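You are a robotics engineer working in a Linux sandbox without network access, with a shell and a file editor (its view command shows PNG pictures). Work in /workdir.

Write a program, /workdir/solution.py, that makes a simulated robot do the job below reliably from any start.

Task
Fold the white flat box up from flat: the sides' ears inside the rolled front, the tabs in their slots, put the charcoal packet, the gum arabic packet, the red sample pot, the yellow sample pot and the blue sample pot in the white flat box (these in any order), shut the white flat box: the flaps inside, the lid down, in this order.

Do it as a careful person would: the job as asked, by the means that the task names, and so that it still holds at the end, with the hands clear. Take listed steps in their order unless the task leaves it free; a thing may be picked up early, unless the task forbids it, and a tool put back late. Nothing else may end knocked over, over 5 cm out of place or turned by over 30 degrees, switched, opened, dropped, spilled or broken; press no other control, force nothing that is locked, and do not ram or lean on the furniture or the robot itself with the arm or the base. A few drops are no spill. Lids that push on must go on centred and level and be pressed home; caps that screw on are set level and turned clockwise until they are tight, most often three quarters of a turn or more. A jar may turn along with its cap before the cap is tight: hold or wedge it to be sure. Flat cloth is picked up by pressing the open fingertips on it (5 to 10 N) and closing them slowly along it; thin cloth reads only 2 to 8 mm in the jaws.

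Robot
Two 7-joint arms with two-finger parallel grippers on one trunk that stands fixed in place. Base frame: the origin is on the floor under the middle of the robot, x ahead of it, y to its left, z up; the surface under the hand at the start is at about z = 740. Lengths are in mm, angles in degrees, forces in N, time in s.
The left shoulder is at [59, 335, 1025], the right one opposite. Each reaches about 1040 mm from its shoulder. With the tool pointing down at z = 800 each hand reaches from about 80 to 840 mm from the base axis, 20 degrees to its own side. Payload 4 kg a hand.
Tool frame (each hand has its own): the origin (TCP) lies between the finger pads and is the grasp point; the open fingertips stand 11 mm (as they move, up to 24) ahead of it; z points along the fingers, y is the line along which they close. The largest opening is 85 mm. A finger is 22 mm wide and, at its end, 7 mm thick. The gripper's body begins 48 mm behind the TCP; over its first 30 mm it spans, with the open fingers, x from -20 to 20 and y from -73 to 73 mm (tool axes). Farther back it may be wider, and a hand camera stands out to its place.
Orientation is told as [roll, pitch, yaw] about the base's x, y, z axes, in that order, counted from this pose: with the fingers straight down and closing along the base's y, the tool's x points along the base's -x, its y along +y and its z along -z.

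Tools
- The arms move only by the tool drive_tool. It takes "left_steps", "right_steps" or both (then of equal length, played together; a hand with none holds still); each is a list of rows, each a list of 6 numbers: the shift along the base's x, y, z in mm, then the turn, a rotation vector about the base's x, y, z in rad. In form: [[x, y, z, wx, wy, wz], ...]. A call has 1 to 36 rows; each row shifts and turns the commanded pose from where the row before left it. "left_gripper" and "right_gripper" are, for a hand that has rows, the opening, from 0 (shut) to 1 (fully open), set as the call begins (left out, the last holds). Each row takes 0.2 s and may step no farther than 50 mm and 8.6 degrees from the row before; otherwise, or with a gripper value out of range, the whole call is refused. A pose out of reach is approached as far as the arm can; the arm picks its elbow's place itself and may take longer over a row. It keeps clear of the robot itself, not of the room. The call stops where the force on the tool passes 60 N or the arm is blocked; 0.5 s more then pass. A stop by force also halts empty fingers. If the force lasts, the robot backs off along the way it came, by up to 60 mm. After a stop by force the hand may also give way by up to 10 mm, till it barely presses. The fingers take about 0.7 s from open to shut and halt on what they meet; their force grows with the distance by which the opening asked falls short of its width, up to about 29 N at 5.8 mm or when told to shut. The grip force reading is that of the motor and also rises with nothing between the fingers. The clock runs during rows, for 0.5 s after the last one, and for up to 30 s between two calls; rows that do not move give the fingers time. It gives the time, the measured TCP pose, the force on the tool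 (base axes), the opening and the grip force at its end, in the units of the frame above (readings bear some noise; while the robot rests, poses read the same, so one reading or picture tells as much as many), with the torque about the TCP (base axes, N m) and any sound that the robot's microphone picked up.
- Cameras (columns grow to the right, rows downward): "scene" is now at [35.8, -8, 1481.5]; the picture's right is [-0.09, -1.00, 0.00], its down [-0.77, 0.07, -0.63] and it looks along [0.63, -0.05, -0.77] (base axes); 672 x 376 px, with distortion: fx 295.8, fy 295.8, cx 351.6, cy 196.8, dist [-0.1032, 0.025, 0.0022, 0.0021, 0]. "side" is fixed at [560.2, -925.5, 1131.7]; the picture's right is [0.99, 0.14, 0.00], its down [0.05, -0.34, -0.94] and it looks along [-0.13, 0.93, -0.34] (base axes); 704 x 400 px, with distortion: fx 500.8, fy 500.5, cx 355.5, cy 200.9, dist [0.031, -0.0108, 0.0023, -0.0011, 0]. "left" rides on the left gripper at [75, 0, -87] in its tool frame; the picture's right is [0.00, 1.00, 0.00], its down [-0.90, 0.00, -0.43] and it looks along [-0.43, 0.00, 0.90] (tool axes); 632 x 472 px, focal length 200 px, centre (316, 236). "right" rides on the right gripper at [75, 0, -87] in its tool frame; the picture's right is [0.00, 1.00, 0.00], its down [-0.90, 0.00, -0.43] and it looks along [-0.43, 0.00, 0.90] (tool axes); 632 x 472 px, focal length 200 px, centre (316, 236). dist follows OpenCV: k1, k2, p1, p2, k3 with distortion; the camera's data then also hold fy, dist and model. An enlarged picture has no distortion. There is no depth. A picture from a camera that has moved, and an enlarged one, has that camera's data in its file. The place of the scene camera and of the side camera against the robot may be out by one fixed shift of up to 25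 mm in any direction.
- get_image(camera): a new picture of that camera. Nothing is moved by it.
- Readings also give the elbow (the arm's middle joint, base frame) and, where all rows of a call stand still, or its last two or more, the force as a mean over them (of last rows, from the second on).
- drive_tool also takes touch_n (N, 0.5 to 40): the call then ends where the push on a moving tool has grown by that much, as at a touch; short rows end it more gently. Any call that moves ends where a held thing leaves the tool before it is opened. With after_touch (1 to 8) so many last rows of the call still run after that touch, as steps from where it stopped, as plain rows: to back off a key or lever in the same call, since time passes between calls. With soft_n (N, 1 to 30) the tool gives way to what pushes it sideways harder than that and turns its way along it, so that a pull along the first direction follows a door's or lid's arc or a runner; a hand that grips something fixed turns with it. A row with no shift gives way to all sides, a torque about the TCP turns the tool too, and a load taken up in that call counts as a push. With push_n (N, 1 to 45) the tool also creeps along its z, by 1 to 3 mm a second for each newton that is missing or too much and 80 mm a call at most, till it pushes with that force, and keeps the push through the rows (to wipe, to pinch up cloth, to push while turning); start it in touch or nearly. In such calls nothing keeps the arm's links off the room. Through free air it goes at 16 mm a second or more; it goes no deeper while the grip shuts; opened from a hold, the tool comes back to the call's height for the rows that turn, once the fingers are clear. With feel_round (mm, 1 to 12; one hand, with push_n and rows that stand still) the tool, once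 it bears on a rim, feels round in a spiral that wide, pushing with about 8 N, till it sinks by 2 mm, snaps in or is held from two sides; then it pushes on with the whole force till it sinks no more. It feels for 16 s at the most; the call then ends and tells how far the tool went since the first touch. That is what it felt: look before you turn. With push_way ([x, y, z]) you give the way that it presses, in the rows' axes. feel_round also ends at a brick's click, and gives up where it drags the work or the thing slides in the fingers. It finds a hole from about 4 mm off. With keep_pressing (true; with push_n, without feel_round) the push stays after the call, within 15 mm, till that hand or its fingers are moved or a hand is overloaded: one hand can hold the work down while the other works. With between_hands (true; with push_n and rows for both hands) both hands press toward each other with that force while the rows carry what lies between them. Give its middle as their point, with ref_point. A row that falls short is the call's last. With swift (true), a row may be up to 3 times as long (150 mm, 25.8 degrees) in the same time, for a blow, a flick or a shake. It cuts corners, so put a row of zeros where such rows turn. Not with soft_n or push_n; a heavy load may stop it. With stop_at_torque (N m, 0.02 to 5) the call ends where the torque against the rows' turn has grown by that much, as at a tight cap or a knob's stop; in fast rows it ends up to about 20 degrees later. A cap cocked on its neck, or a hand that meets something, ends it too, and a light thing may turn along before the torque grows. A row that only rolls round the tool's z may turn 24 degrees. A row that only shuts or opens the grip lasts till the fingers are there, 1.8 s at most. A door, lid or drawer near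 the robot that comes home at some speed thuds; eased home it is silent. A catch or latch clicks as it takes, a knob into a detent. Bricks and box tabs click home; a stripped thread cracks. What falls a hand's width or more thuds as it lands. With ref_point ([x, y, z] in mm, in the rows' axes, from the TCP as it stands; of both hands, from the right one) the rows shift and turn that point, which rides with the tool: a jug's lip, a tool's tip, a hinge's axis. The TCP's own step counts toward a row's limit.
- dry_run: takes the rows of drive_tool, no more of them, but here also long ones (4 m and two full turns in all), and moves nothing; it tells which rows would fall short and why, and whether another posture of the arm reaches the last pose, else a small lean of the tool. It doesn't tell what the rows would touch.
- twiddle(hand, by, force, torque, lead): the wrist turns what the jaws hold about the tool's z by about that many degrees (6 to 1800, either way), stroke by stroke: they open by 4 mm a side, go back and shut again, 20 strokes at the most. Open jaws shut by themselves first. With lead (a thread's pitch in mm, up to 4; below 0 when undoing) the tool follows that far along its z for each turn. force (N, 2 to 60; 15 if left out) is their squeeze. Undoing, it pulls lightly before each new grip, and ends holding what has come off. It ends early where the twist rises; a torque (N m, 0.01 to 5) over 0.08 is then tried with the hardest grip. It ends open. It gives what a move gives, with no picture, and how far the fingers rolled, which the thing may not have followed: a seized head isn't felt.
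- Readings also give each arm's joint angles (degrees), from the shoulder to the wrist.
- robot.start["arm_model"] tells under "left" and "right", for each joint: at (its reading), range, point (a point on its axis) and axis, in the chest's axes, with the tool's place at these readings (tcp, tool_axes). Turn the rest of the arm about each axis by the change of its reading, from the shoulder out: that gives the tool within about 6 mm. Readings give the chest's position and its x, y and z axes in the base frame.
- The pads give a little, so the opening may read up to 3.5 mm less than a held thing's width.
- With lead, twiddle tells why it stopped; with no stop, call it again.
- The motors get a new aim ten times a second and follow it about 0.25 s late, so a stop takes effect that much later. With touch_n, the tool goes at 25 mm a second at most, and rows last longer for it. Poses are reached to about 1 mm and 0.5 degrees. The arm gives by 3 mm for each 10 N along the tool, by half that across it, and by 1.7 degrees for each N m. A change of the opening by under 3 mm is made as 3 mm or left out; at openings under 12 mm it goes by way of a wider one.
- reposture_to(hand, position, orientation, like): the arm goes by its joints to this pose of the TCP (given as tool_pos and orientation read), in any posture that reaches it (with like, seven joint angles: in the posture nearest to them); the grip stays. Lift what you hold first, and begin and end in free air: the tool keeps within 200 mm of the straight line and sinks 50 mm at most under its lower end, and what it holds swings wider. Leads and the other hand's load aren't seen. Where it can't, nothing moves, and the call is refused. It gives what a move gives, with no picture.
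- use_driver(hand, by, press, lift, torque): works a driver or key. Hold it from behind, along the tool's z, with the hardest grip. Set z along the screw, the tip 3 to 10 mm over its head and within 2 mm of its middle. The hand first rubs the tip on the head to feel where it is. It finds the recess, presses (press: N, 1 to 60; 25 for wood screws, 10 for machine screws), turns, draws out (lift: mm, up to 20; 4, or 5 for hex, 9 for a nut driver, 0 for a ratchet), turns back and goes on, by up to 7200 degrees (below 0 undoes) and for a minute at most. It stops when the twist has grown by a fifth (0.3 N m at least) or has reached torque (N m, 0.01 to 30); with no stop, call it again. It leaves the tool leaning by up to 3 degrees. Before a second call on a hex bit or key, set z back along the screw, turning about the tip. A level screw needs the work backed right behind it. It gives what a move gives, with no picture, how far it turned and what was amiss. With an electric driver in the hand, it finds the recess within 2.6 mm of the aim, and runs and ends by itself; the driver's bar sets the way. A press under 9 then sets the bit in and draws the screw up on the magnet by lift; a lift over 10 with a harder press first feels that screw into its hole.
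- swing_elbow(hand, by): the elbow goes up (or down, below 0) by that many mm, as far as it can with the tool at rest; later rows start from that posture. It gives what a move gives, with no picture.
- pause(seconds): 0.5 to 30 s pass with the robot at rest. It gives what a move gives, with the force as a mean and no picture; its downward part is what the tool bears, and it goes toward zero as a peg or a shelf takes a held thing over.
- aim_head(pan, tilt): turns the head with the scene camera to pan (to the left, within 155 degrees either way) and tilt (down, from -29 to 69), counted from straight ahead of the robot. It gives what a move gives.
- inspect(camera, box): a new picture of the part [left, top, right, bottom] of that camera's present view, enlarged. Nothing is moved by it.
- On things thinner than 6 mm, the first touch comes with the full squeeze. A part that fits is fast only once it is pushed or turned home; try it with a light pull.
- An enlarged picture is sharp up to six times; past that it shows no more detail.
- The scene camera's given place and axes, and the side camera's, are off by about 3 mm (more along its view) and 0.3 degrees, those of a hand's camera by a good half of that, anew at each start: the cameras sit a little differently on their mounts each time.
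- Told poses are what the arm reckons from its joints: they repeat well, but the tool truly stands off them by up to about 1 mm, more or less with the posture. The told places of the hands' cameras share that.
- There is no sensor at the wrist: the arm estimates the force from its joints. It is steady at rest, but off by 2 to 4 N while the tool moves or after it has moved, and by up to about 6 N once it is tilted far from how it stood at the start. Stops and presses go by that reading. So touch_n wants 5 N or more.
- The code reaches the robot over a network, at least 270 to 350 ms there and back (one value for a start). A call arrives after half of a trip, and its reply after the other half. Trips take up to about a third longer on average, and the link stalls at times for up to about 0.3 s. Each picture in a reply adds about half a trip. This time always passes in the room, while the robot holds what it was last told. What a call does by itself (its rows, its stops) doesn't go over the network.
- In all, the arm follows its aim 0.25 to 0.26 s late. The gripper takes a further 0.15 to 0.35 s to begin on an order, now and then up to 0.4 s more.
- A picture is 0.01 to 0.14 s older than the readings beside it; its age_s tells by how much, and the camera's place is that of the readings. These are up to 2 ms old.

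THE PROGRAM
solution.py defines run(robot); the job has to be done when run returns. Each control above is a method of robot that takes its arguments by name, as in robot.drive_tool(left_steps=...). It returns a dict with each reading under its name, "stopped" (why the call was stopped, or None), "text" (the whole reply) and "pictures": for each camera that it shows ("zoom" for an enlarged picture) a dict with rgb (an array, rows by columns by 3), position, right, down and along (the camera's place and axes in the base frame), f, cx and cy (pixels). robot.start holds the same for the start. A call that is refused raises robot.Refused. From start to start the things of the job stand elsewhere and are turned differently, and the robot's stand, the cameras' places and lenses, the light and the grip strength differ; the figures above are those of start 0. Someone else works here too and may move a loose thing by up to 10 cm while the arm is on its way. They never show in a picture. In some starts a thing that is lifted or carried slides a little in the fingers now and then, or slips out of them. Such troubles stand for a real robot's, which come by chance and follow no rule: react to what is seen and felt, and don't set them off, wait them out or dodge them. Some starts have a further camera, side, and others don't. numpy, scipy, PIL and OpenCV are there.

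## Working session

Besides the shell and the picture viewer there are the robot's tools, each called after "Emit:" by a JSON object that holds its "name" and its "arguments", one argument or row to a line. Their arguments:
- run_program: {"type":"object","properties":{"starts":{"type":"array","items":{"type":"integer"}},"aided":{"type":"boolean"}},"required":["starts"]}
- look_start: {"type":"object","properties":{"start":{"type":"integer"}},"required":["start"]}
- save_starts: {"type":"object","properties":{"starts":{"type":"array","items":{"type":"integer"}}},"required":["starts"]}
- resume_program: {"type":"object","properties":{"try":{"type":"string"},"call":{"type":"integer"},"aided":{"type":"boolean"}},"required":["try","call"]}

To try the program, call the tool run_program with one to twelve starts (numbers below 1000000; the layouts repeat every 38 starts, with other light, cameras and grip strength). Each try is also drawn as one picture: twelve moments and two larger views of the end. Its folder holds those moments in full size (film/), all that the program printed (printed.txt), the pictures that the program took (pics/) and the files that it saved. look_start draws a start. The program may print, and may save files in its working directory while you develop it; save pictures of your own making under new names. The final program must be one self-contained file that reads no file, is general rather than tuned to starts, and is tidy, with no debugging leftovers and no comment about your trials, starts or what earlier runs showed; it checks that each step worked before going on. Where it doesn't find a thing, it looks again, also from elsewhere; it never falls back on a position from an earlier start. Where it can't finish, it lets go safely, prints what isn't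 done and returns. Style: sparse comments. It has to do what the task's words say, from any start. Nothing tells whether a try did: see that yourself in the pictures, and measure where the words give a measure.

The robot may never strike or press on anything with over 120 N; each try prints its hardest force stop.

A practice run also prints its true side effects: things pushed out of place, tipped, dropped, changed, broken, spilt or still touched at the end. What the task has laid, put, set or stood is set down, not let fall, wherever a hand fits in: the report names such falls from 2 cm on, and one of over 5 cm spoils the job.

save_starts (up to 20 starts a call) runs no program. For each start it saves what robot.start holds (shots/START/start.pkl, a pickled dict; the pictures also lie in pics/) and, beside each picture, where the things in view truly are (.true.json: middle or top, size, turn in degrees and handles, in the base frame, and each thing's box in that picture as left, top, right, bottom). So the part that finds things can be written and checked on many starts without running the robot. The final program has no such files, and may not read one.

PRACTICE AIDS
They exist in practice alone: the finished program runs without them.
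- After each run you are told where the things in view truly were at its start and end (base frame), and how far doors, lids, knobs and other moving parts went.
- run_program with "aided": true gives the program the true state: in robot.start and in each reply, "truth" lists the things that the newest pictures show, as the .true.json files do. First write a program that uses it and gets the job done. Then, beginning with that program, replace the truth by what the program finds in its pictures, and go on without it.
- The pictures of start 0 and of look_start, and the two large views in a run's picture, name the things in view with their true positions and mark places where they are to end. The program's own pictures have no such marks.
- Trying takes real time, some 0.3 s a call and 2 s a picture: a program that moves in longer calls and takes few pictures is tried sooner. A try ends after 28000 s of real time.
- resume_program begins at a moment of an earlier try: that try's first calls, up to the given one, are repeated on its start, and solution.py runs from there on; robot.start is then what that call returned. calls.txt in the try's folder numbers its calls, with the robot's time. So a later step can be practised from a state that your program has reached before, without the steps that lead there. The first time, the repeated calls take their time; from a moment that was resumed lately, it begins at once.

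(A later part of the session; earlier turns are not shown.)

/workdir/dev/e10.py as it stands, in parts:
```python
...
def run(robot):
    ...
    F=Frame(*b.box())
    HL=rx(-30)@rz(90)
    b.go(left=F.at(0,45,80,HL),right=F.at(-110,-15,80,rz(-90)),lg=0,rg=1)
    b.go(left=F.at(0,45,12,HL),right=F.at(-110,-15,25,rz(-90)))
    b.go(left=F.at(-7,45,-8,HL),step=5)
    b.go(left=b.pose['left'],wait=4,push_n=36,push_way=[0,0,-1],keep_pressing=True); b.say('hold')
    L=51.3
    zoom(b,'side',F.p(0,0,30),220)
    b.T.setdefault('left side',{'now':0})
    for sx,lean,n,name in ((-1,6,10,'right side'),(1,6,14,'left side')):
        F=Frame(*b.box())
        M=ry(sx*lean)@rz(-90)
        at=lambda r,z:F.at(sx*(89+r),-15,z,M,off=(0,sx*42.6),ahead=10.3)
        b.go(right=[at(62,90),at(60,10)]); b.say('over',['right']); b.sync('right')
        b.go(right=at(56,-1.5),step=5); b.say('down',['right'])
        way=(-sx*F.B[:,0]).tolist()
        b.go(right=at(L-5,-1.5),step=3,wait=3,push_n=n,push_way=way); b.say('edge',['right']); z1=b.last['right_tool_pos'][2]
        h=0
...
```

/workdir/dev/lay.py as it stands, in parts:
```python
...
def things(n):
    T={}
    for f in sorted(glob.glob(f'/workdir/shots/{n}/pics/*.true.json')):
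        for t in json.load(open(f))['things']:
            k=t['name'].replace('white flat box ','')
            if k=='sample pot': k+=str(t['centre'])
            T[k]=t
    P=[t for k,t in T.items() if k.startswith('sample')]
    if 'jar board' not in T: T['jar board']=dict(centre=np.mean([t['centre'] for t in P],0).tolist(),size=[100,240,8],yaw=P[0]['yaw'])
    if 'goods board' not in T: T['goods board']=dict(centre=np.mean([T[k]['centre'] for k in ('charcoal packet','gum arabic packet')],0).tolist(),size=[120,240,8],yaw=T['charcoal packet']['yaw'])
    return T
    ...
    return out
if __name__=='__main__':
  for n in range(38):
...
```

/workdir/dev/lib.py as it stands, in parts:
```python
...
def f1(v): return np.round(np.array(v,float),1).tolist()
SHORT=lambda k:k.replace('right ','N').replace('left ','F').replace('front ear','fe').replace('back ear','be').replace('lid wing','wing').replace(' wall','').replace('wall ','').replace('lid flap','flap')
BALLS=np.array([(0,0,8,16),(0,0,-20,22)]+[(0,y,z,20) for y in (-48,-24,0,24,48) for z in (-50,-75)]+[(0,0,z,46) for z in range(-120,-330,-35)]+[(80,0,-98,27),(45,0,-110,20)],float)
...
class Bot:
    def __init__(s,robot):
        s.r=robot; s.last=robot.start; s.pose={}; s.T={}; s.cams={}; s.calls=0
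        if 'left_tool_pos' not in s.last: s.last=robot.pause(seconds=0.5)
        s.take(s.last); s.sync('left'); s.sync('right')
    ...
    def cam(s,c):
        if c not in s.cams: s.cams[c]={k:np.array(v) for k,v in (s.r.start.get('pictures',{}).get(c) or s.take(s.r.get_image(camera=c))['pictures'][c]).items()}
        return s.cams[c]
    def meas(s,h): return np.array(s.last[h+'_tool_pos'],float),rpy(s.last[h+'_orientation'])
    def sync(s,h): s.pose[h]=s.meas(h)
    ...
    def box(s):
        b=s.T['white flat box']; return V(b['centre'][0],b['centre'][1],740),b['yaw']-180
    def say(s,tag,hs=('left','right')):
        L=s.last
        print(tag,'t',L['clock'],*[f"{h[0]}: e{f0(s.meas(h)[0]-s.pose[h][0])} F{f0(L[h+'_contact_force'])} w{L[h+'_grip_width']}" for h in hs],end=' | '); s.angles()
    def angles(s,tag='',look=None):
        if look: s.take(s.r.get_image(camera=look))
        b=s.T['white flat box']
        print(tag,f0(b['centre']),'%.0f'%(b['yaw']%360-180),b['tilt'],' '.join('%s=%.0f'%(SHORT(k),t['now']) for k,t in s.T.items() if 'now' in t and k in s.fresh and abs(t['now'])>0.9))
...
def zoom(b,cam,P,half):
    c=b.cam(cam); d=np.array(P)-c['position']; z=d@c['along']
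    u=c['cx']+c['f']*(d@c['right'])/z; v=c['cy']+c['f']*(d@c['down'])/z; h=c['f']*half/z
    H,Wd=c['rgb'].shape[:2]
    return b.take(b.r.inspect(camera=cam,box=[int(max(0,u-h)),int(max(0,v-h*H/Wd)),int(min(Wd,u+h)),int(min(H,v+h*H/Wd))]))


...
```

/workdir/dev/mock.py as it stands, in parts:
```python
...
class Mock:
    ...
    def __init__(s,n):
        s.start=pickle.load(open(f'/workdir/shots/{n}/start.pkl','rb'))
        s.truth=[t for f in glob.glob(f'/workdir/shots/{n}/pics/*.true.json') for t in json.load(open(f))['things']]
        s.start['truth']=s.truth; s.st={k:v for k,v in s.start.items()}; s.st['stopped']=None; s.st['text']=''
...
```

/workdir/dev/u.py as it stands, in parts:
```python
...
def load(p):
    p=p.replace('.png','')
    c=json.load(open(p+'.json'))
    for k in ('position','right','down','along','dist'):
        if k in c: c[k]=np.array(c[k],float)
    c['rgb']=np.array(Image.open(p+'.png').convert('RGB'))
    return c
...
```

```bash
mkdir -p /workdir/src; cd /workdir/src; cat > a_base.py <<'E'
"""Folds a die-cut mailer box up from flat, packs it and shuts it.

Box frame: origin under the middle of the box's floor, Y toward the rolled
front (the robot's left), X across the box (away from the robot), z up.
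"""
import re

import cv2
import numpy as np
from scipy.optimize import least_squares
from scipy.spatial.transform import Rotation

TABLE = 740.0
CARD = 2.8
UP = np.array([0.0, 0.0, 1.0])
DOWNWARD = np.diag([-1.0, 1.0, -1.0])
HANDS = ('left', 'right')
SHOULDER = {'left': np.array([59.0, 335.0, 1025.0]), 'right': np.array([59.0, -335.0, 1025.0])}
WRIST = 310.0
REACH = 712.0


class Failed(Exception):
    pass


class Blocked(Failed):
    pass


class Slipped(Failed):
    pass


def vec(*values):
    return np.array(values, float)


def sind(angle):
    return np.sin(np.radians(angle))


def cosd(angle):
    return np.cos(np.radians(angle))


def turn(axis, angle):
    return cv2.Rodrigues(np.radians(angle) * np.asarray(axis, float))[0]


def rx(angle):
    return turn((1, 0, 0), angle)


def ry(angle):
    return turn((0, 1, 0), angle)


def rz(angle):
    return turn(UP, angle)


def lean(toward, angle):
    return turn(np.cross(UP, toward), angle)


def tip_ahead(width):
    """How far the fingertips stand ahead of the TCP at this opening."""
    return np.sqrt(57.15 ** 2 - (width / 2 - 5.6) ** 2) - 33.2


def both_sides(half):
    return half + [(-x, y) for x, y in reversed(half)]


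def make_panels():
    """name: (parent, a point of its crease, the way out from the crease, flat outline)."""
    panels = {
        'floor': (None, None, None, both_sides([(89, 76.5), (89, -76.5)])),
        'front': ('floor', (0, 76.5), (0, 1), both_sides([(89, 127.6), (89, 76.5)])),
        'top': ('front', (0, 127.6), (0, 1), both_sides([(86, 134.6), (86, 127.6)])),
        'inner': ('top', (0, 134.6), (0, 1),
                  both_sides([(31, 183), (33, 186), (64, 186), (66, 183), (84.5, 183), (84.5, 134.6)])),
        'back': ('floor', (0, -76.5), (0, -1), both_sides([(89, -76.5), (89, -127.5)])),
        'lid': ('back', (0, -127.5), (0, -1), both_sides([(84.5, -127.5), (84.5, -270.6)])),
        'flap': ('lid', (0, -270.6), (0, -1), both_sides([(80, -270.6), (69, -313)])),
    }
    side = [(89, 73.2), (140.3, 73.2), (140.3, -73.2), (89, -73.2)]
    ear = [(92, 73.2), (92, 131.2), (129, 131.2), (139, 111), (139, 73.2)]
    wing = [(84.5, -133), (94, -138), (105, -146), (116, -158), (124, -170), (128, -181), (128, -248), (84.5, -264)]
    for name, sx in (('near', -1), ('far', 1)):
        panels[name + ' side'] = ('floor', (sx * 89, 0), (sx, 0), np.array(side) * (sx, 1))
        panels[name + ' wing'] = ('lid', (sx * 84.5, 0), (sx, 0), np.array(wing) * (sx, 1))
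        for end, sy in (('front', 1), ('back', -1)):
            panels[f'{name} {end} ear'] = (name + ' side', (0, sy * 73.2), (0, sy), np.array(ear) * (sx, sy))
    return {name: (*rest, np.array(outline, float)) for name, (*rest, outline) in panels.items()}


PANELS = make_panels()


class Frame:
    """An upright frame on the table."""

    def __init__(self, x, y, yaw):
        self.place = vec(x, y, yaw)
        self.origin = vec(x, y, TABLE)
        self.axes = rz(yaw)

    def point(self, x, y, z=0.0):
        return self.origin + self.axes @ vec(x, y, z)

    def local(self, point):
        return (point - self.origin) @ self.axes

    def pose(self, x, y, z, attitude, width=0.0, finger=0):
        """The TCP's pose that puts the fingertips' middle (or one finger's inner edge) at a point."""
        axes = self.axes @ attitude @ DOWNWARD
        return self.point(x, y, z) - axes @ vec(0, finger * width / 2, tip_ahead(width)), axes

    def tip(self, pose, width=0.0, finger=0):
        return self.local(pose[0] + pose[1] @ vec(0, finger * width / 2, tip_ahead(width)))


class Box(Frame):
    """The box's place and the angles of its creases."""

    def __init__(self, x, y, yaw, angles=None):
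        super().__init__(x, y, yaw)
        self.angles = dict(angles or {})

    def bent(self, angles):
        return Box(*self.place, {**self.angles, **angles})

    def placements(self):
        """Each panel's rotation and shift, from flat coordinates on its mid-plane to the base frame."""
        placed = {}
        for name, (parent, crease, out, _) in PANELS.items():
            if parent is None:
                placed[name] = self.axes, self.point(0, 0, CARD / 2)
                continue
            axes, shift = placed[parent]
            bend = turn((out[1], -out[0], 0), self.angles.get(name, 0.0))
            pivot = vec(*crease, 0)
            placed[name] = axes @ bend, shift + axes @ (pivot - bend @ pivot)
        return placed
E
cat > b_see.py <<'E'


def dense(outline, spacing, inset=0.0):
    """Points along a closed outline, and the number of the edge that each lies on."""
    points, edges = [], []
    for k, (a, b) in enumerate(zip(outline, np.roll(outline, -1, 0))):
        length = np.linalg.norm(b - a)
        if length > 2 * inset:
            along = np.linspace(inset, length - inset, int((length - 2 * inset) / spacing) + 2)
            points.append(a + np.outer(along / length, b - a))
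            edges += [k] * len(along)
    return np.concatenate(points), np.array(edges)


class Map:
    """A grid of cells on a level plane."""

    def __init__(self, middle, half, cell=2.0, z=TABLE):
        self.cell = cell
        self.corner = np.asarray(middle[:2], float) - half
        self.shape = tuple(int(2 * h / cell) + 1 for h in np.broadcast_to(half, 2))
        xy = self.corner + cell * np.stack(np.indices(self.shape), -1)
        self.points = np.dstack([xy, np.full(self.shape, z)])

    def fill(self, polygons):
        mask = np.zeros(self.shape, np.uint8)
        for polygon in polygons:
            cells = np.clip((polygon - self.corner) / self.cell, -4000, 4000)
            cv2.fillPoly(mask, [np.round(cells[:, ::-1] * 16).astype(np.int32)], 1, shift=4)
        return mask

    def read(self, layer, xy):
        cells = np.clip(np.round((xy - self.corner) / self.cell).astype(int), 0, np.array(self.shape) - 1)
        return layer[cells[..., 0], cells[..., 1]]

    def grown(self, mask, by):
        size = 2 * int(abs(by) / self.cell + 0.5) + 1
        disc = cv2.getStructuringElement(cv2.MORPH_ELLIPSE, (size, size))
        return (cv2.dilate if by > 0 else cv2.erode)(mask, disc)


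class View:
    """One picture, its camera, and the balls that stand for the arms in it."""

    def __init__(self, camera, picture, balls, error):
        self.camera, self.picture, self.balls = camera, picture, balls
        self.rgb = np.asarray(picture['rgb'], np.float32)
        self.eye, self.axes = self.mounted(error)

    def mounted(self, error):
        axes = np.column_stack([self.picture[k] for k in ('right', 'down', 'along')])
        return self.picture['position'] + axes @ error[:3], axes @ cv2.Rodrigues(np.radians(error[3:]))[0]

    def pixels(self, points):
        seen = (points - self.eye) @ self.axes
        depth = np.maximum(seen[..., 2], 1e-3)
        x, y = np.clip(seen[..., 0] / depth, -2, 2), np.clip(seen[..., 1] / depth, -2, 2)
        lens = self.picture
        if lens.get('dist') is not None:
            k1, k2, p1, p2, k3 = lens['dist'][:5]
            r2 = x * x + y * y
            gain = 1 + r2 * (k1 + r2 * (k2 + r2 * k3))
            x, y = x * gain + 2 * p1 * x * y + p2 * (r2 + 2 * x * x), y * gain + p1 * (r2 + 2 * y * y) + 2 * p2 * x * y
        return np.stack([lens['cx'] + lens['f'] * x, lens['cy'] + lens.get('fy', lens['f']) * y], -1)

    def colours(self, points):
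        """The colours at a grid of points; black outside the picture."""
        uv = (self.pixels(points) - 0.5).astype(np.float32)
        return cv2.remap(self.rgb, uv[..., 0], uv[..., 1], cv2.INTER_LINEAR)

    def shows(self, points):
        uv = self.pixels(points)
        inside = ((uv > 2) & (uv < np.array(self.rgb.shape[1::-1]) - 2)).all(-1)
        rays = (points - self.eye).astype(np.float32)
        rays /= np.linalg.norm(rays, axis=-1, keepdims=True)
        to_balls = self.balls[:, :3] - self.eye
        tangent = np.sqrt(np.maximum((to_balls ** 2).sum(1) - self.balls[:, 3] ** 2, 1))
        return inside & (rays @ (to_balls / tangent[:, None]).T.astype(np.float32) < 1).all(-1)

    def cast(self, points, eye=None):
        """Where the lines of sight through these points meet the table."""
        eye = self.eye if eye is None else eye
        return eye[:2] + (points[..., :2] - eye[:2]) * (eye[2] - TABLE) / np.maximum(eye[2] - points[..., 2:], 1)

    def faces(self, box):
        """For each panel, the outline of its face toward the camera: flat, and cast on the table."""
        faces = {}
        for name, (axes, shift) in box.placements().items():
            outline = PANELS[name][3]
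            flat = np.c_[outline, np.full(len(outline), np.sign((self.eye - shift) @ axes[:, 2]) * CARD / 2)]
            faces[name] = flat, self.cast(flat @ axes.T + shift)
        return faces

    def silhouette(self, box, grid):
        return grid.fill([cast for _, cast in self.faces(box).values()])

    def spread(self, grid):
        self.grid = grid
        self.map = self.colours(grid.points)
        self.open = self.shows(grid.points)

    def match(self, box, turns):
        """The place where the box's silhouette best covers what is white."""
        blue = self.map[..., 2].copy()
        blue[~self.open] = np.percentile(blue[self.open], 60)
        blue = np.pad(blue[::2, ::2], 25, mode='median')
        best = (-1.0, box)
        for by in turns:
            turned = Box(*box.place + (0, 0, by), box.angles)
            corners = np.concatenate([cast for _, cast in self.faces(turned).values()])
            low, high = corners.min(0), corners.max(0)
            patch = Map((low + high) / 2, (high - low) / 2 + 20, 2 * self.grid.cell)
            scores = cv2.matchTemplate(blue, self.silhouette(turned, patch).astype(np.float32), cv2.TM_CCOEFF_NORMED)
            cell = np.array(np.unravel_index(scores.argmax(), scores.shape)) - 25
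            if scores.max() > best[0]:
                shift = self.grid.corner + cell * patch.cell - patch.corner
                best = scores.max(), Box(*turned.place + (*shift, 0), box.angles)
        return best[1]

    def learn_colours(self, box):
        """Samples card and wood round the box; False where too little of either shows."""
        mask = self.silhouette(box, self.grid)
        card = self.map[self.open & (self.grid.grown(mask, -6) > 0)]
        wood = self.map[self.open & (self.grid.grown(mask, 40) > self.grid.grown(mask, 10))]
        if min(len(card), len(wood)) < 200:
            return False
        self.dark = 0.3 * np.percentile(wood[:, 0], 70)
        self.card_tint, self.wood_tint = (np.percentile(c[:, 2] / (c[:, 0] + 1), q) for c, q in ((card, 65), (wood, 40)))
        self.level = np.percentile(wood[:, 0], 60)
        return self.card_tint > self.wood_tint + 0.08

    def whiteness(self, rgb):
        """About 1 on card and 0 on wood, whatever the shade."""
        return (rgb[..., 2] / (rgb[..., 0] + 1) - self.wood_tint) / (self.card_tint - self.wood_tint)

    def edges(self, box, search):
        """Finds the silhouette's edges near where the model has them."""
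        grid, faces, placed = self.grid, self.faces(box), box.placements()
        mask = grid.fill([cast for _, cast in faces.values()])
        names, flats, spots, normals = [], [], [], []
        for name, (flat, cast) in faces.items():
            points, edge = dense(flat, 6.0, 4.0)
            run = np.roll(cast, -1, 0) - cast
            way = np.sign(cv2.contourArea(cast.astype(np.float32), True))
            normal = way * run[:, ::-1] * (1, -1) / (np.linalg.norm(run, axis=1, keepdims=True) + 1e-6)
            names += [name] * len(points)
            flats.append(points)
            spots.append(self.cast(points @ placed[name][0].T + placed[name][1]))
            normals.append(normal[edge])
        names, flats, spots, normals = np.array(names), np.vstack(flats), np.vstack(spots), np.vstack(normals)
        outer = grid.read(mask, spots - 5 * normals) > 0
        for out in (4, 8, 12):
            outer &= grid.read(mask, spots + out * normals) == 0
        outer &= grid.read(self.open, spots - 4 * normals) & grid.read(self.open, spots + 4 * normals)
        names, flats, spots, normals = names[outer], flats[outer], spots[outer], normals[outer]
        if not outer.any():
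            return Edges(self, names, flats, np.zeros((0, 3)), normals, 0)

        steps = np.arange(-search - 4, search + 4.1, 0.5)
        lines = spots[:, None] + steps[:, None] * normals[:, None]
        along = normals[:, None, ::-1] * (1, -1)
        rgb = np.mean([self.colours(np.dstack([lines + side * along, np.full(lines.shape[:2], TABLE)]))
                       for side in (-2, -1, 0, 1, 2)], 0)
        contrast = (rgb[..., 2] - self.wood_tint * rgb[..., 0]) / (self.level * (self.card_tint - self.wood_tint))
        offsets = np.arange(-8, 9)
        drop = cv2.filter2D(contrast.astype(np.float32), -1, (-offsets * np.exp(-offsets ** 2 / 12.5) / 6.1)[None])
        peak = drop[:, 8:-8].argmax(1) + 8
        rows = np.arange(len(peak))
        before, at, after = (drop[rows, peak + k] for k in (-1, 0, 1))
        good = (at > 0.1) & (at >= before) & (at >= after)
        good &= (self.whiteness(rgb[rows, peak - 7]) > 0.3) & (self.whiteness(rgb[rows, peak + 8]) < 0.45)
        found = steps[peak] + 0.25 * (before - after) / np.minimum(before - 2 * at + after, -1e-6)
        rays = (np.c_[spots + found[:, None] * normals, np.full(len(spots), TABLE)] - self.eye) @ self.axes
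        return Edges(self, names[good], flats[good], rays[good], normals[good], len(good))


class Edges:
    """Points of the model's outline, and the lines of sight on which a view shows them."""

    def __init__(self, view, names, flats, rays, normals, sought):
        self.view, self.flats, self.rays, self.normals, self.sought = view, flats, rays, normals, sought
        self.groups = {name: names == name for name in set(names)}

    def misses(self, placed, error):
        eye, axes = self.view.mounted(error)
        points = np.zeros_like(self.flats)
        for name, rows in self.groups.items():
            points[rows] = self.flats[rows] @ placed[name][0].T + placed[name][1]
        return ((self.view.cast(eye + self.rays @ axes.T, eye) - self.view.cast(points, eye)) * self.normals).sum(1)


def softened(misses):
    return np.sign(misses) * np.sqrt(np.log1p(misses ** 2))
E
cat > /tmp/t1.py <<'E'
import sys,pickle,time; sys.path.insert(0,'/workdir/dev')
exec(open('/workdir/src/a_base.py').read()+open('/workdir/src/b_see.py').read())
from lay import things
from PIL import Image
def balls(s,cam):
    out=[]
    for h in HANDS:
        p=np.array(s[h+'_tool_pos']); R=Rotation.from_euler('xyz',s[h+'_orientation'],degrees=True).as_matrix()@DOWNWARD; w=s[h+'_grip_width']
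        b=[(0,k*(w/2+7),tip_ahead(w)-z,16) for k in(-1,1) for z in (8,24,40)]+[(0,k*(.3*w+26),-45,22) for k in (-1,1)]+[(0,y,-68,24) for y in(-42,0,42)]
        if h!=cam: b+=[(0,0,z,50) for z in range(-100,-330,-35)]+[(80,0,-100,32),(45,0,-130,38),(-55,0,-110,32)]
        b=np.array(b,float); out.append(np.c_[p+b[:,:3]@R.T,b[:,3]])
        if h!=cam:
            e=np.array(s[h+'_elbow'])
            out.append(np.c_[np.r_[np.linspace(SHOULDER[h],e,11),np.linspace(e,p-R[:,2]*WRIST,9)],np.full(20,60)])
    return np.vstack(out)
def true_pose(T):
    A=[];B=[]
    b=T['white flat box']; a=b['yaw']%360-180
    L={'white flat box':(0,0),'inner wall':(0,160.2),'wall top':(0,131.1),'front wall':(0,102),'lid':(0,-199),'lid flap':(0,-291.8),'back wall':(0,-102),'right side':(-114.6,0),'left side':(114.6,0),'right front ear':(-114.7,102.5),'left front ear':(114.7,102.5),'right back ear':(-114.7,-102.5),'left back ear':(114.7,-102.5)}
    for k,q in L.items():
        if k in T: A.append(q);B.append(T[k]['centre'][:2])
    A=np.array(A,float);B=np.array(B,float)
    return least_squares(lambda p:(A@rz(p[2])[:2,:2].T+p[:2]-B).ravel(),[*b['centre'][:2],a]).x
if __name__=='__main__':
  acc=[];S=0;N=0
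  for n in range(38):
    s=pickle.load(open(f'/workdir/shots/{n}/start.pkl','rb')); tp=true_pose(things(n))
    V={c:View(c,s['pictures'][c],balls(s,c),np.zeros(6)) for c in ('scene','left','right')}
    t0=time.time()
    V['scene'].spread(Map((580,0),vec(350,550)))
    b=V['scene'].match(Box(580,0,0),range(-60,61,4)); t1=time.time()-t0
    line='%2d coarse %s %.2fs'%(n,np.round(b.place-tp),t1)
    for c,v in V.items():
        q=Box(*b.place) if c=='scene' else Box(*tp)
        v.spread(Map(q.point(0,-60),360)); ok=v.learn_colours(q)
        for search in (12,5,3):
            E=v.edges(q,search)
            q=Box(*least_squares(lambda p:softened(E.misses(Box(*p).placements(),np.zeros(6))),q.place).x)
        m=E.misses(q.placements(),np.zeros(6))
        line+=' | %s %s %d/%d %.2f t%.2f/%.2f'%(c[0],np.round(q.place-tp,1),(abs(m)<1.5).sum(),E.sought,np.median(abs(m)),v.card_tint,v.wood_tint)
        if c!='scene':
            G=Map((0,-60),vec(170,280),0.5,z=CARD); P=G.points@q.axes.T+q.origin
            im=v.colours(P); w=v.shows(P)*1.0/(np.linalg.norm(P-v.eye,axis=-1)/300)**6
            S=S+im/np.median(im[200:400,400:700][...,1])*w[...,None] if np.median(im[200:400,400:700])>60 else S
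            N=N+w if np.median(im[200:400,400:700])>60 else N
    print(line)
  im=np.clip(S/(N[...,None]+1e-9)*200,0,255).astype(np.uint8).copy()
  np.save('/tmp/mean.npy',im)
E
python3 /tmp/t1.py
```

```text
 0 coarse [18. -3.  1.] 0.20s | s [ 19.  -10.3  -0.1] 65/234 1.57 t0.86/0.51 | l [ 1.5 -2.   0.1] 128/225 0.72 t0.83/0.48 | r [-0.3 -0.6 -0.2] 188/217 0.57 t0.83/0.49
 1 coarse [13.  6. -0.] 0.11s | s [15.1  2.6 -0. ] 90/249 0.87 t0.79/0.47 | l [-1.1  2.3 -0.2] 144/151 0.42 t0.79/0.48 | r [1.6 0.3 0.1] 159/217 0.49 t0.77/0.46
 2 coarse [ 8. -2. -1.] 0.10s | s [ 8.2 -4.4 -0.2] 138/251 0.92 t0.79/0.49 | l [-1.2  0.2  0.1] 186/233 0.55 t0.72/0.44 | r [-3.2 -1.6  0.1] 185/225 0.59 t0.79/0.48
 3 coarse [16. -2. -2.] 0.12s | s [14.3 -5.7  0.6] 113/244 0.71 t0.87/0.48 | l [1.7 1.3 0.3] 179/194 0.45 t0.97/0.52 | r [-0.5 -0.5 -0.1] 179/230 0.43 t0.92/0.51
 4 coarse [16.  3.  2.] 0.12s | s [15.8 -1.1  0.6] 74/228 0.80 t0.81/0.50 | l [ 2.1 -1.1  0. ] 189/222 0.55 t0.81/0.50 | r [ 1.4 -2.2  0.2] 134/207 0.66 t0.79/0.48
 5 coarse [ 8. -5.  1.] 0.12s | s [ 6.3 -8.5  0.4] 96/249 1.01 t0.85/0.52 | l [1.7 0.  0.1] 204/227 0.55 t0.87/0.54 | r [-1.5  0.5  0.3] 137/224 0.60 t0.84/0.51
 6 coarse [10.  2. -0.] 0.10s | s [10.3 -3.1 -0.3] 110/232 0.93 t0.77/0.46 | l [2.6 0.6 0. ] 200/222 0.55 t0.76/0.47 | r [-0.5 -1.3 -0.1] 196/211 0.52 t0.86/0.47
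 7 coarse [10. -7. -2.] 0.10s | s [ 8.4 -7.8 -0.1] 117/242 1.04 t0.84/0.52 | l [-0.5  2.1  0.1] 211/222 0.39 t1.02/0.65 | r [ 1.   1.5 -0.1] 126/222 0.69 t0.87/0.55
 8 coarse [ 5.  1. -1.] 0.11s | s [ 6.2 -4.9  0. ] 102/232 0.85 t0.82/0.50 | l [ 2.3 -6.7 -0.5] 61/105 0.25 t1.00/0.58 | r [ 4.1 -2.1  0. ] 203/223 0.58 t0.81/0.50
 9 coarse [ 13.  37. -22.] 0.10s | s [ 11.4  34.9 -21.4] 13/199 0.21 t0.76/0.46 | l [ 4.6 -1.4  0. ] 104/217 0.47 t0.79/0.48 | r [-2.3 -1.6  0.1] 132/212 0.95 t0.86/0.44
10 coarse [  3. -10.   1.] 0.09s | s [  2.7 -11.2  -0.1] 173/252 0.75 t0.76/0.46 | l [-0.8  1.5  0. ] 156/172 0.27 t0.78/0.48 | r [-2.1 -0.1  0.1] 208/251 0.57 t0.80/0.49
11 coarse [ 8. -5.  1.] 0.09s | s [ 9.1 -6.8 -0.2] 143/251 1.04 t0.83/0.50 | l [ 1.7 -5.3  0.1] 168/226 0.48 t0.79/0.48 | r [ 2.   0.7 -0.2] 222/242 0.57 t0.70/0.42
12 coarse [11. -3.  1.] 0.11s | s [ 8.9 -8.1  0.4] 110/249 1.06 t0.74/0.45 | l [ 2.2  1.7 -0.2] 121/233 1.27 t0.78/0.48 | r [ 3.5 -1.3 -0.1] 181/234 0.93 t0.78/0.47
13 coarse [17.  5.  1.] 0.09s | s [13.5  1.   0.4] 101/244 0.65 t0.79/0.48 | l [-1.5 -1.   0. ] 170/220 0.75 t0.78/0.47 | r [-2.3 -2.  -0.1] 198/216 0.43 t0.76/0.47
14 coarse [12.  1. -2.] 0.11s | s [8.7 4.9 0. ] 106/227 0.75 t0.76/0.47 | l [ 3.1 -0.7  0.2] 111/209 0.42 t0.85/0.52 | r [ 0.3 -3.5  0.1] 163/216 0.57 t0.76/0.45
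15 coarse [15. -0. -1.] 0.09s | s [14.7 -6.2  0.6] 85/249 1.13 t0.81/0.50 | l [ 2.7  4.7 -0.1] 132/230 0.97 t0.87/0.53 | r [-0.2  1.4 -0. ] 127/223 0.88 t0.74/0.46
16 coarse [17.  4.  1.] 0.11s | s [16.1  6.6 -0.3] 92/212 0.55 t0.81/0.50 | l [2.4 0.2 0.1] 193/219 0.67 t0.85/0.50 | r [0.5 0.6 0.4] 156/217 0.59 t0.84/0.50
17 coarse [11. -2.  0.] 0.09s | s [13.8 -6.   0. ] 116/247 1.19 t0.79/0.49 | l [ 1.   0.2 -0.5] 189/209 0.47 t0.82/0.50 | r [-1.6  1.7  0. ] 151/218 0.43 t0.82/0.50
18 coarse [18.  7.  0.] 0.09s | s [14.6  1.   0.1] 112/250 0.77 t0.82/0.50 | l [ 0.4  1.7 -0.6] 105/197 1.08 t0.80/0.50 | r [ 1.5  1.4 -0. ] 138/245 1.29 t0.76/0.47
19 coarse [13. -9. -2.] 0.09s | s [  3.6 -10.1  -0. ] 109/251 0.49 t0.82/0.50 | l [-1.5 -2.6 -0.1] 145/223 0.67 t0.79/0.49 | r [-2.  -0.7 -0.1] 165/211 0.32 t0.77/0.48
20 coarse [8. 2. 1.] 0.09s | s [10.9  0.7  0. ] 124/227 0.83 t0.84/0.52 | l [ 0.1 -2.  -0.1] 138/193 0.37 t0.88/0.55 | r [-0.2 -0.6  0. ] 193/220 0.41 t0.88/0.55
21 coarse [11. -6. -1.] 0.09s | s [10.9 -9.2  0.2] 101/251 1.24 t0.87/0.54 | l [-0.6  1.2 -0.3] 128/211 1.12 t0.86/0.53 | r [-0.4 -1.8 -0. ] 174/240 0.57 t0.84/0.52
22 coarse [9. 3. 2.] 0.09s | s [12.5  5.1 -0. ] 111/252 0.47 t0.77/0.46 | l [-1.3  2.1 -0.2] 156/196 0.82 t0.89/0.55 | r [-0.4 -0.9 -0. ] 158/224 0.47 t0.83/0.51
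23 coarse [12.  7. -1.] 0.10s | s [13.9  5.1 -0.5] 105/241 1.20 t0.80/0.50 | l [-0.2  0.6  0.2] 180/199 0.47 t0.80/0.51 | r [-0.3 -0.1 -0.1] 176/226 0.43 t0.76/0.45
24 coarse [-2. -2.  2.] 0.09s | s [ -2.1 -10.4  -0.2] 94/240 0.61 t0.73/0.44 | l [-0.6 -1.7 -0.1] 174/187 0.41 t0.78/0.49 | r [ 1.5 -1.9 -0.1] 195/225 0.71 t0.77/0.47
25 coarse [ 5. -5.  2.] 0.10s | s [ 2.5 -4.3 -0.1] 136/251 0.78 t0.77/0.46 | l [-1.1  0.1 -0.2] 144/158 0.48 t0.82/0.50 | r [-3.7 -1.7  0.4] 142/225 0.53 t0.78/0.48
26 coarse [  8. -13.   1.] 0.09s | s [ 4.3 -4.5  0.2] 99/239 0.40 t0.98/0.49 | l [-1.1  0.2  0. ] 173/200 0.75 t0.92/0.52 | r [ 4.7 -2.1  0.1] 147/221 0.64 t0.86/0.50
27 coarse [17.  3.  0.] 0.09s | s [16.3 -2.  -0.2] 132/238 0.98 t0.87/0.46 | l [0.4 0.9 0.1] 127/213 0.59 t0.88/0.50 | r [-0.  -1.3  0.1] 204/220 0.35 t0.96/0.49
28 coarse [-3. -0. -7.] 0.08s | s [ 6.  -2.5  0.1] 134/192 0.53 t0.77/0.47 | l [ 2.7 -0.1 -0. ] 196/212 0.57 t0.81/0.50 | r [ 0.5 -0.9  0.2] 127/196 1.00 t0.86/0.51
29 coarse [14. -3. -1.] 0.10s | s [11.3 -2.6 -0.1] 97/195 0.38 t0.95/0.56 | l [-0.  -0.4 -0.2] 129/194 0.35 t0.99/0.57 | r [ 1.2 -0.3  0.1] 154/202 0.57 t1.00/0.57
30 coarse [ 20.  25. -20.] 0.09s | s [ 24.6  23.3 -20.5] 20/206 0.81 t0.82/0.50 | l [-0.5 -0.5  0.2] 115/217 0.68 t0.80/0.49 | r [ 0.6 -0.2  0.4] 107/199 0.92 t0.74/0.46
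31 coarse [11.  4.  2.] 0.10s | s [11.   1.1  0.3] 120/251 1.09 t0.87/0.53 | l [ 0.3  1.8 -0. ] 128/202 0.50 t0.88/0.53 | r [-2.4 -2.  -0.2] 173/223 0.65 t0.89/0.54
32 coarse [11. -3.  1.] 0.10s | s [13.4 -6.8  0.3] 138/240 1.02 t0.92/0.50 | l [-3.7  4.5 -0.1] 138/211 0.87 t0.89/0.51 | r [ 1.1  0.  -0. ] 182/222 0.57 t0.86/0.50
33 coarse [17. -4. -0.] 0.10s | s [12.5 -4.3  0.3] 133/246 0.99 t0.78/0.48 | l [1.8 4.2 0.1] 183/211 0.50 t0.75/0.46 | r [1.1 1.4 0. ] 203/217 0.52 t0.81/0.50
34 coarse [17.  7.  1.] 0.10s | s [19.3  9.2 -0.3] 105/252 0.31 t0.78/0.47 | l [ 0.6 -0.8 -0.2] 167/223 0.44 t0.81/0.49 | r [ 1.4  0.1 -0.2] 190/212 0.57 t0.79/0.48
35 coarse [17. -5. -1.] 0.10s | s [15.1 -3.2  0.1] 103/203 0.43 t0.79/0.49 | l [1.  2.6 0.5] 128/188 0.62 t0.73/0.45 | r [ 0.3  1.6 -0.1] 193/215 0.47 t0.78/0.48
36 coarse [3. 7. 0.] 0.10s | s [2.8 1.9 0.1] 107/249 0.67 t0.77/0.47 | l [-1.3  2.3  0.1] 139/228 0.87 t0.75/0.46 | r [-2.4 -0.1 -0. ] 171/222 0.38 t0.76/0.47
37 coarse [ -0. -10.   1.] 0.09s | s [  0.8 -11.9  -0.2] 133/250 1.10 t0.85/0.52 | l [-1.7  1.2 -0.2] 122/208 1.05 t0.83/0.52 | r [-0.8 -1.   0.1] 208/229 0.60 t0.83/0.51
```

```bash
cd /workdir; cat > /tmp/t2.py <<'E'
exec(open('/workdir/src/a_base.py').read())
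from PIL import Image
im=np.load('/tmp/mean.npy')
G0=vec(-170,-340)
half=im[:341]  # near half (X<0)
big=cv2.resize(im[20:200,30:1090],None,fx=3,fy=3,interpolation=cv2.INTER_CUBIC)
for n,(p,c,o,P) in PANELS.items():
    q=((P-G0)*2-(20,30)+.5)*3-.5
    cv2.polylines(big,[np.round(q[:,::-1]*16).astype(np.int32)],True,(255,0,0),1,cv2.LINE_AA,4)
W=big.shape[1]//2
Image.fromarray(np.vstack([big[:,:W],big[:,W:2*W]])).save('/workdir/t.png')
E
python3 /tmp/t2.py
```

```text
(no output)
```

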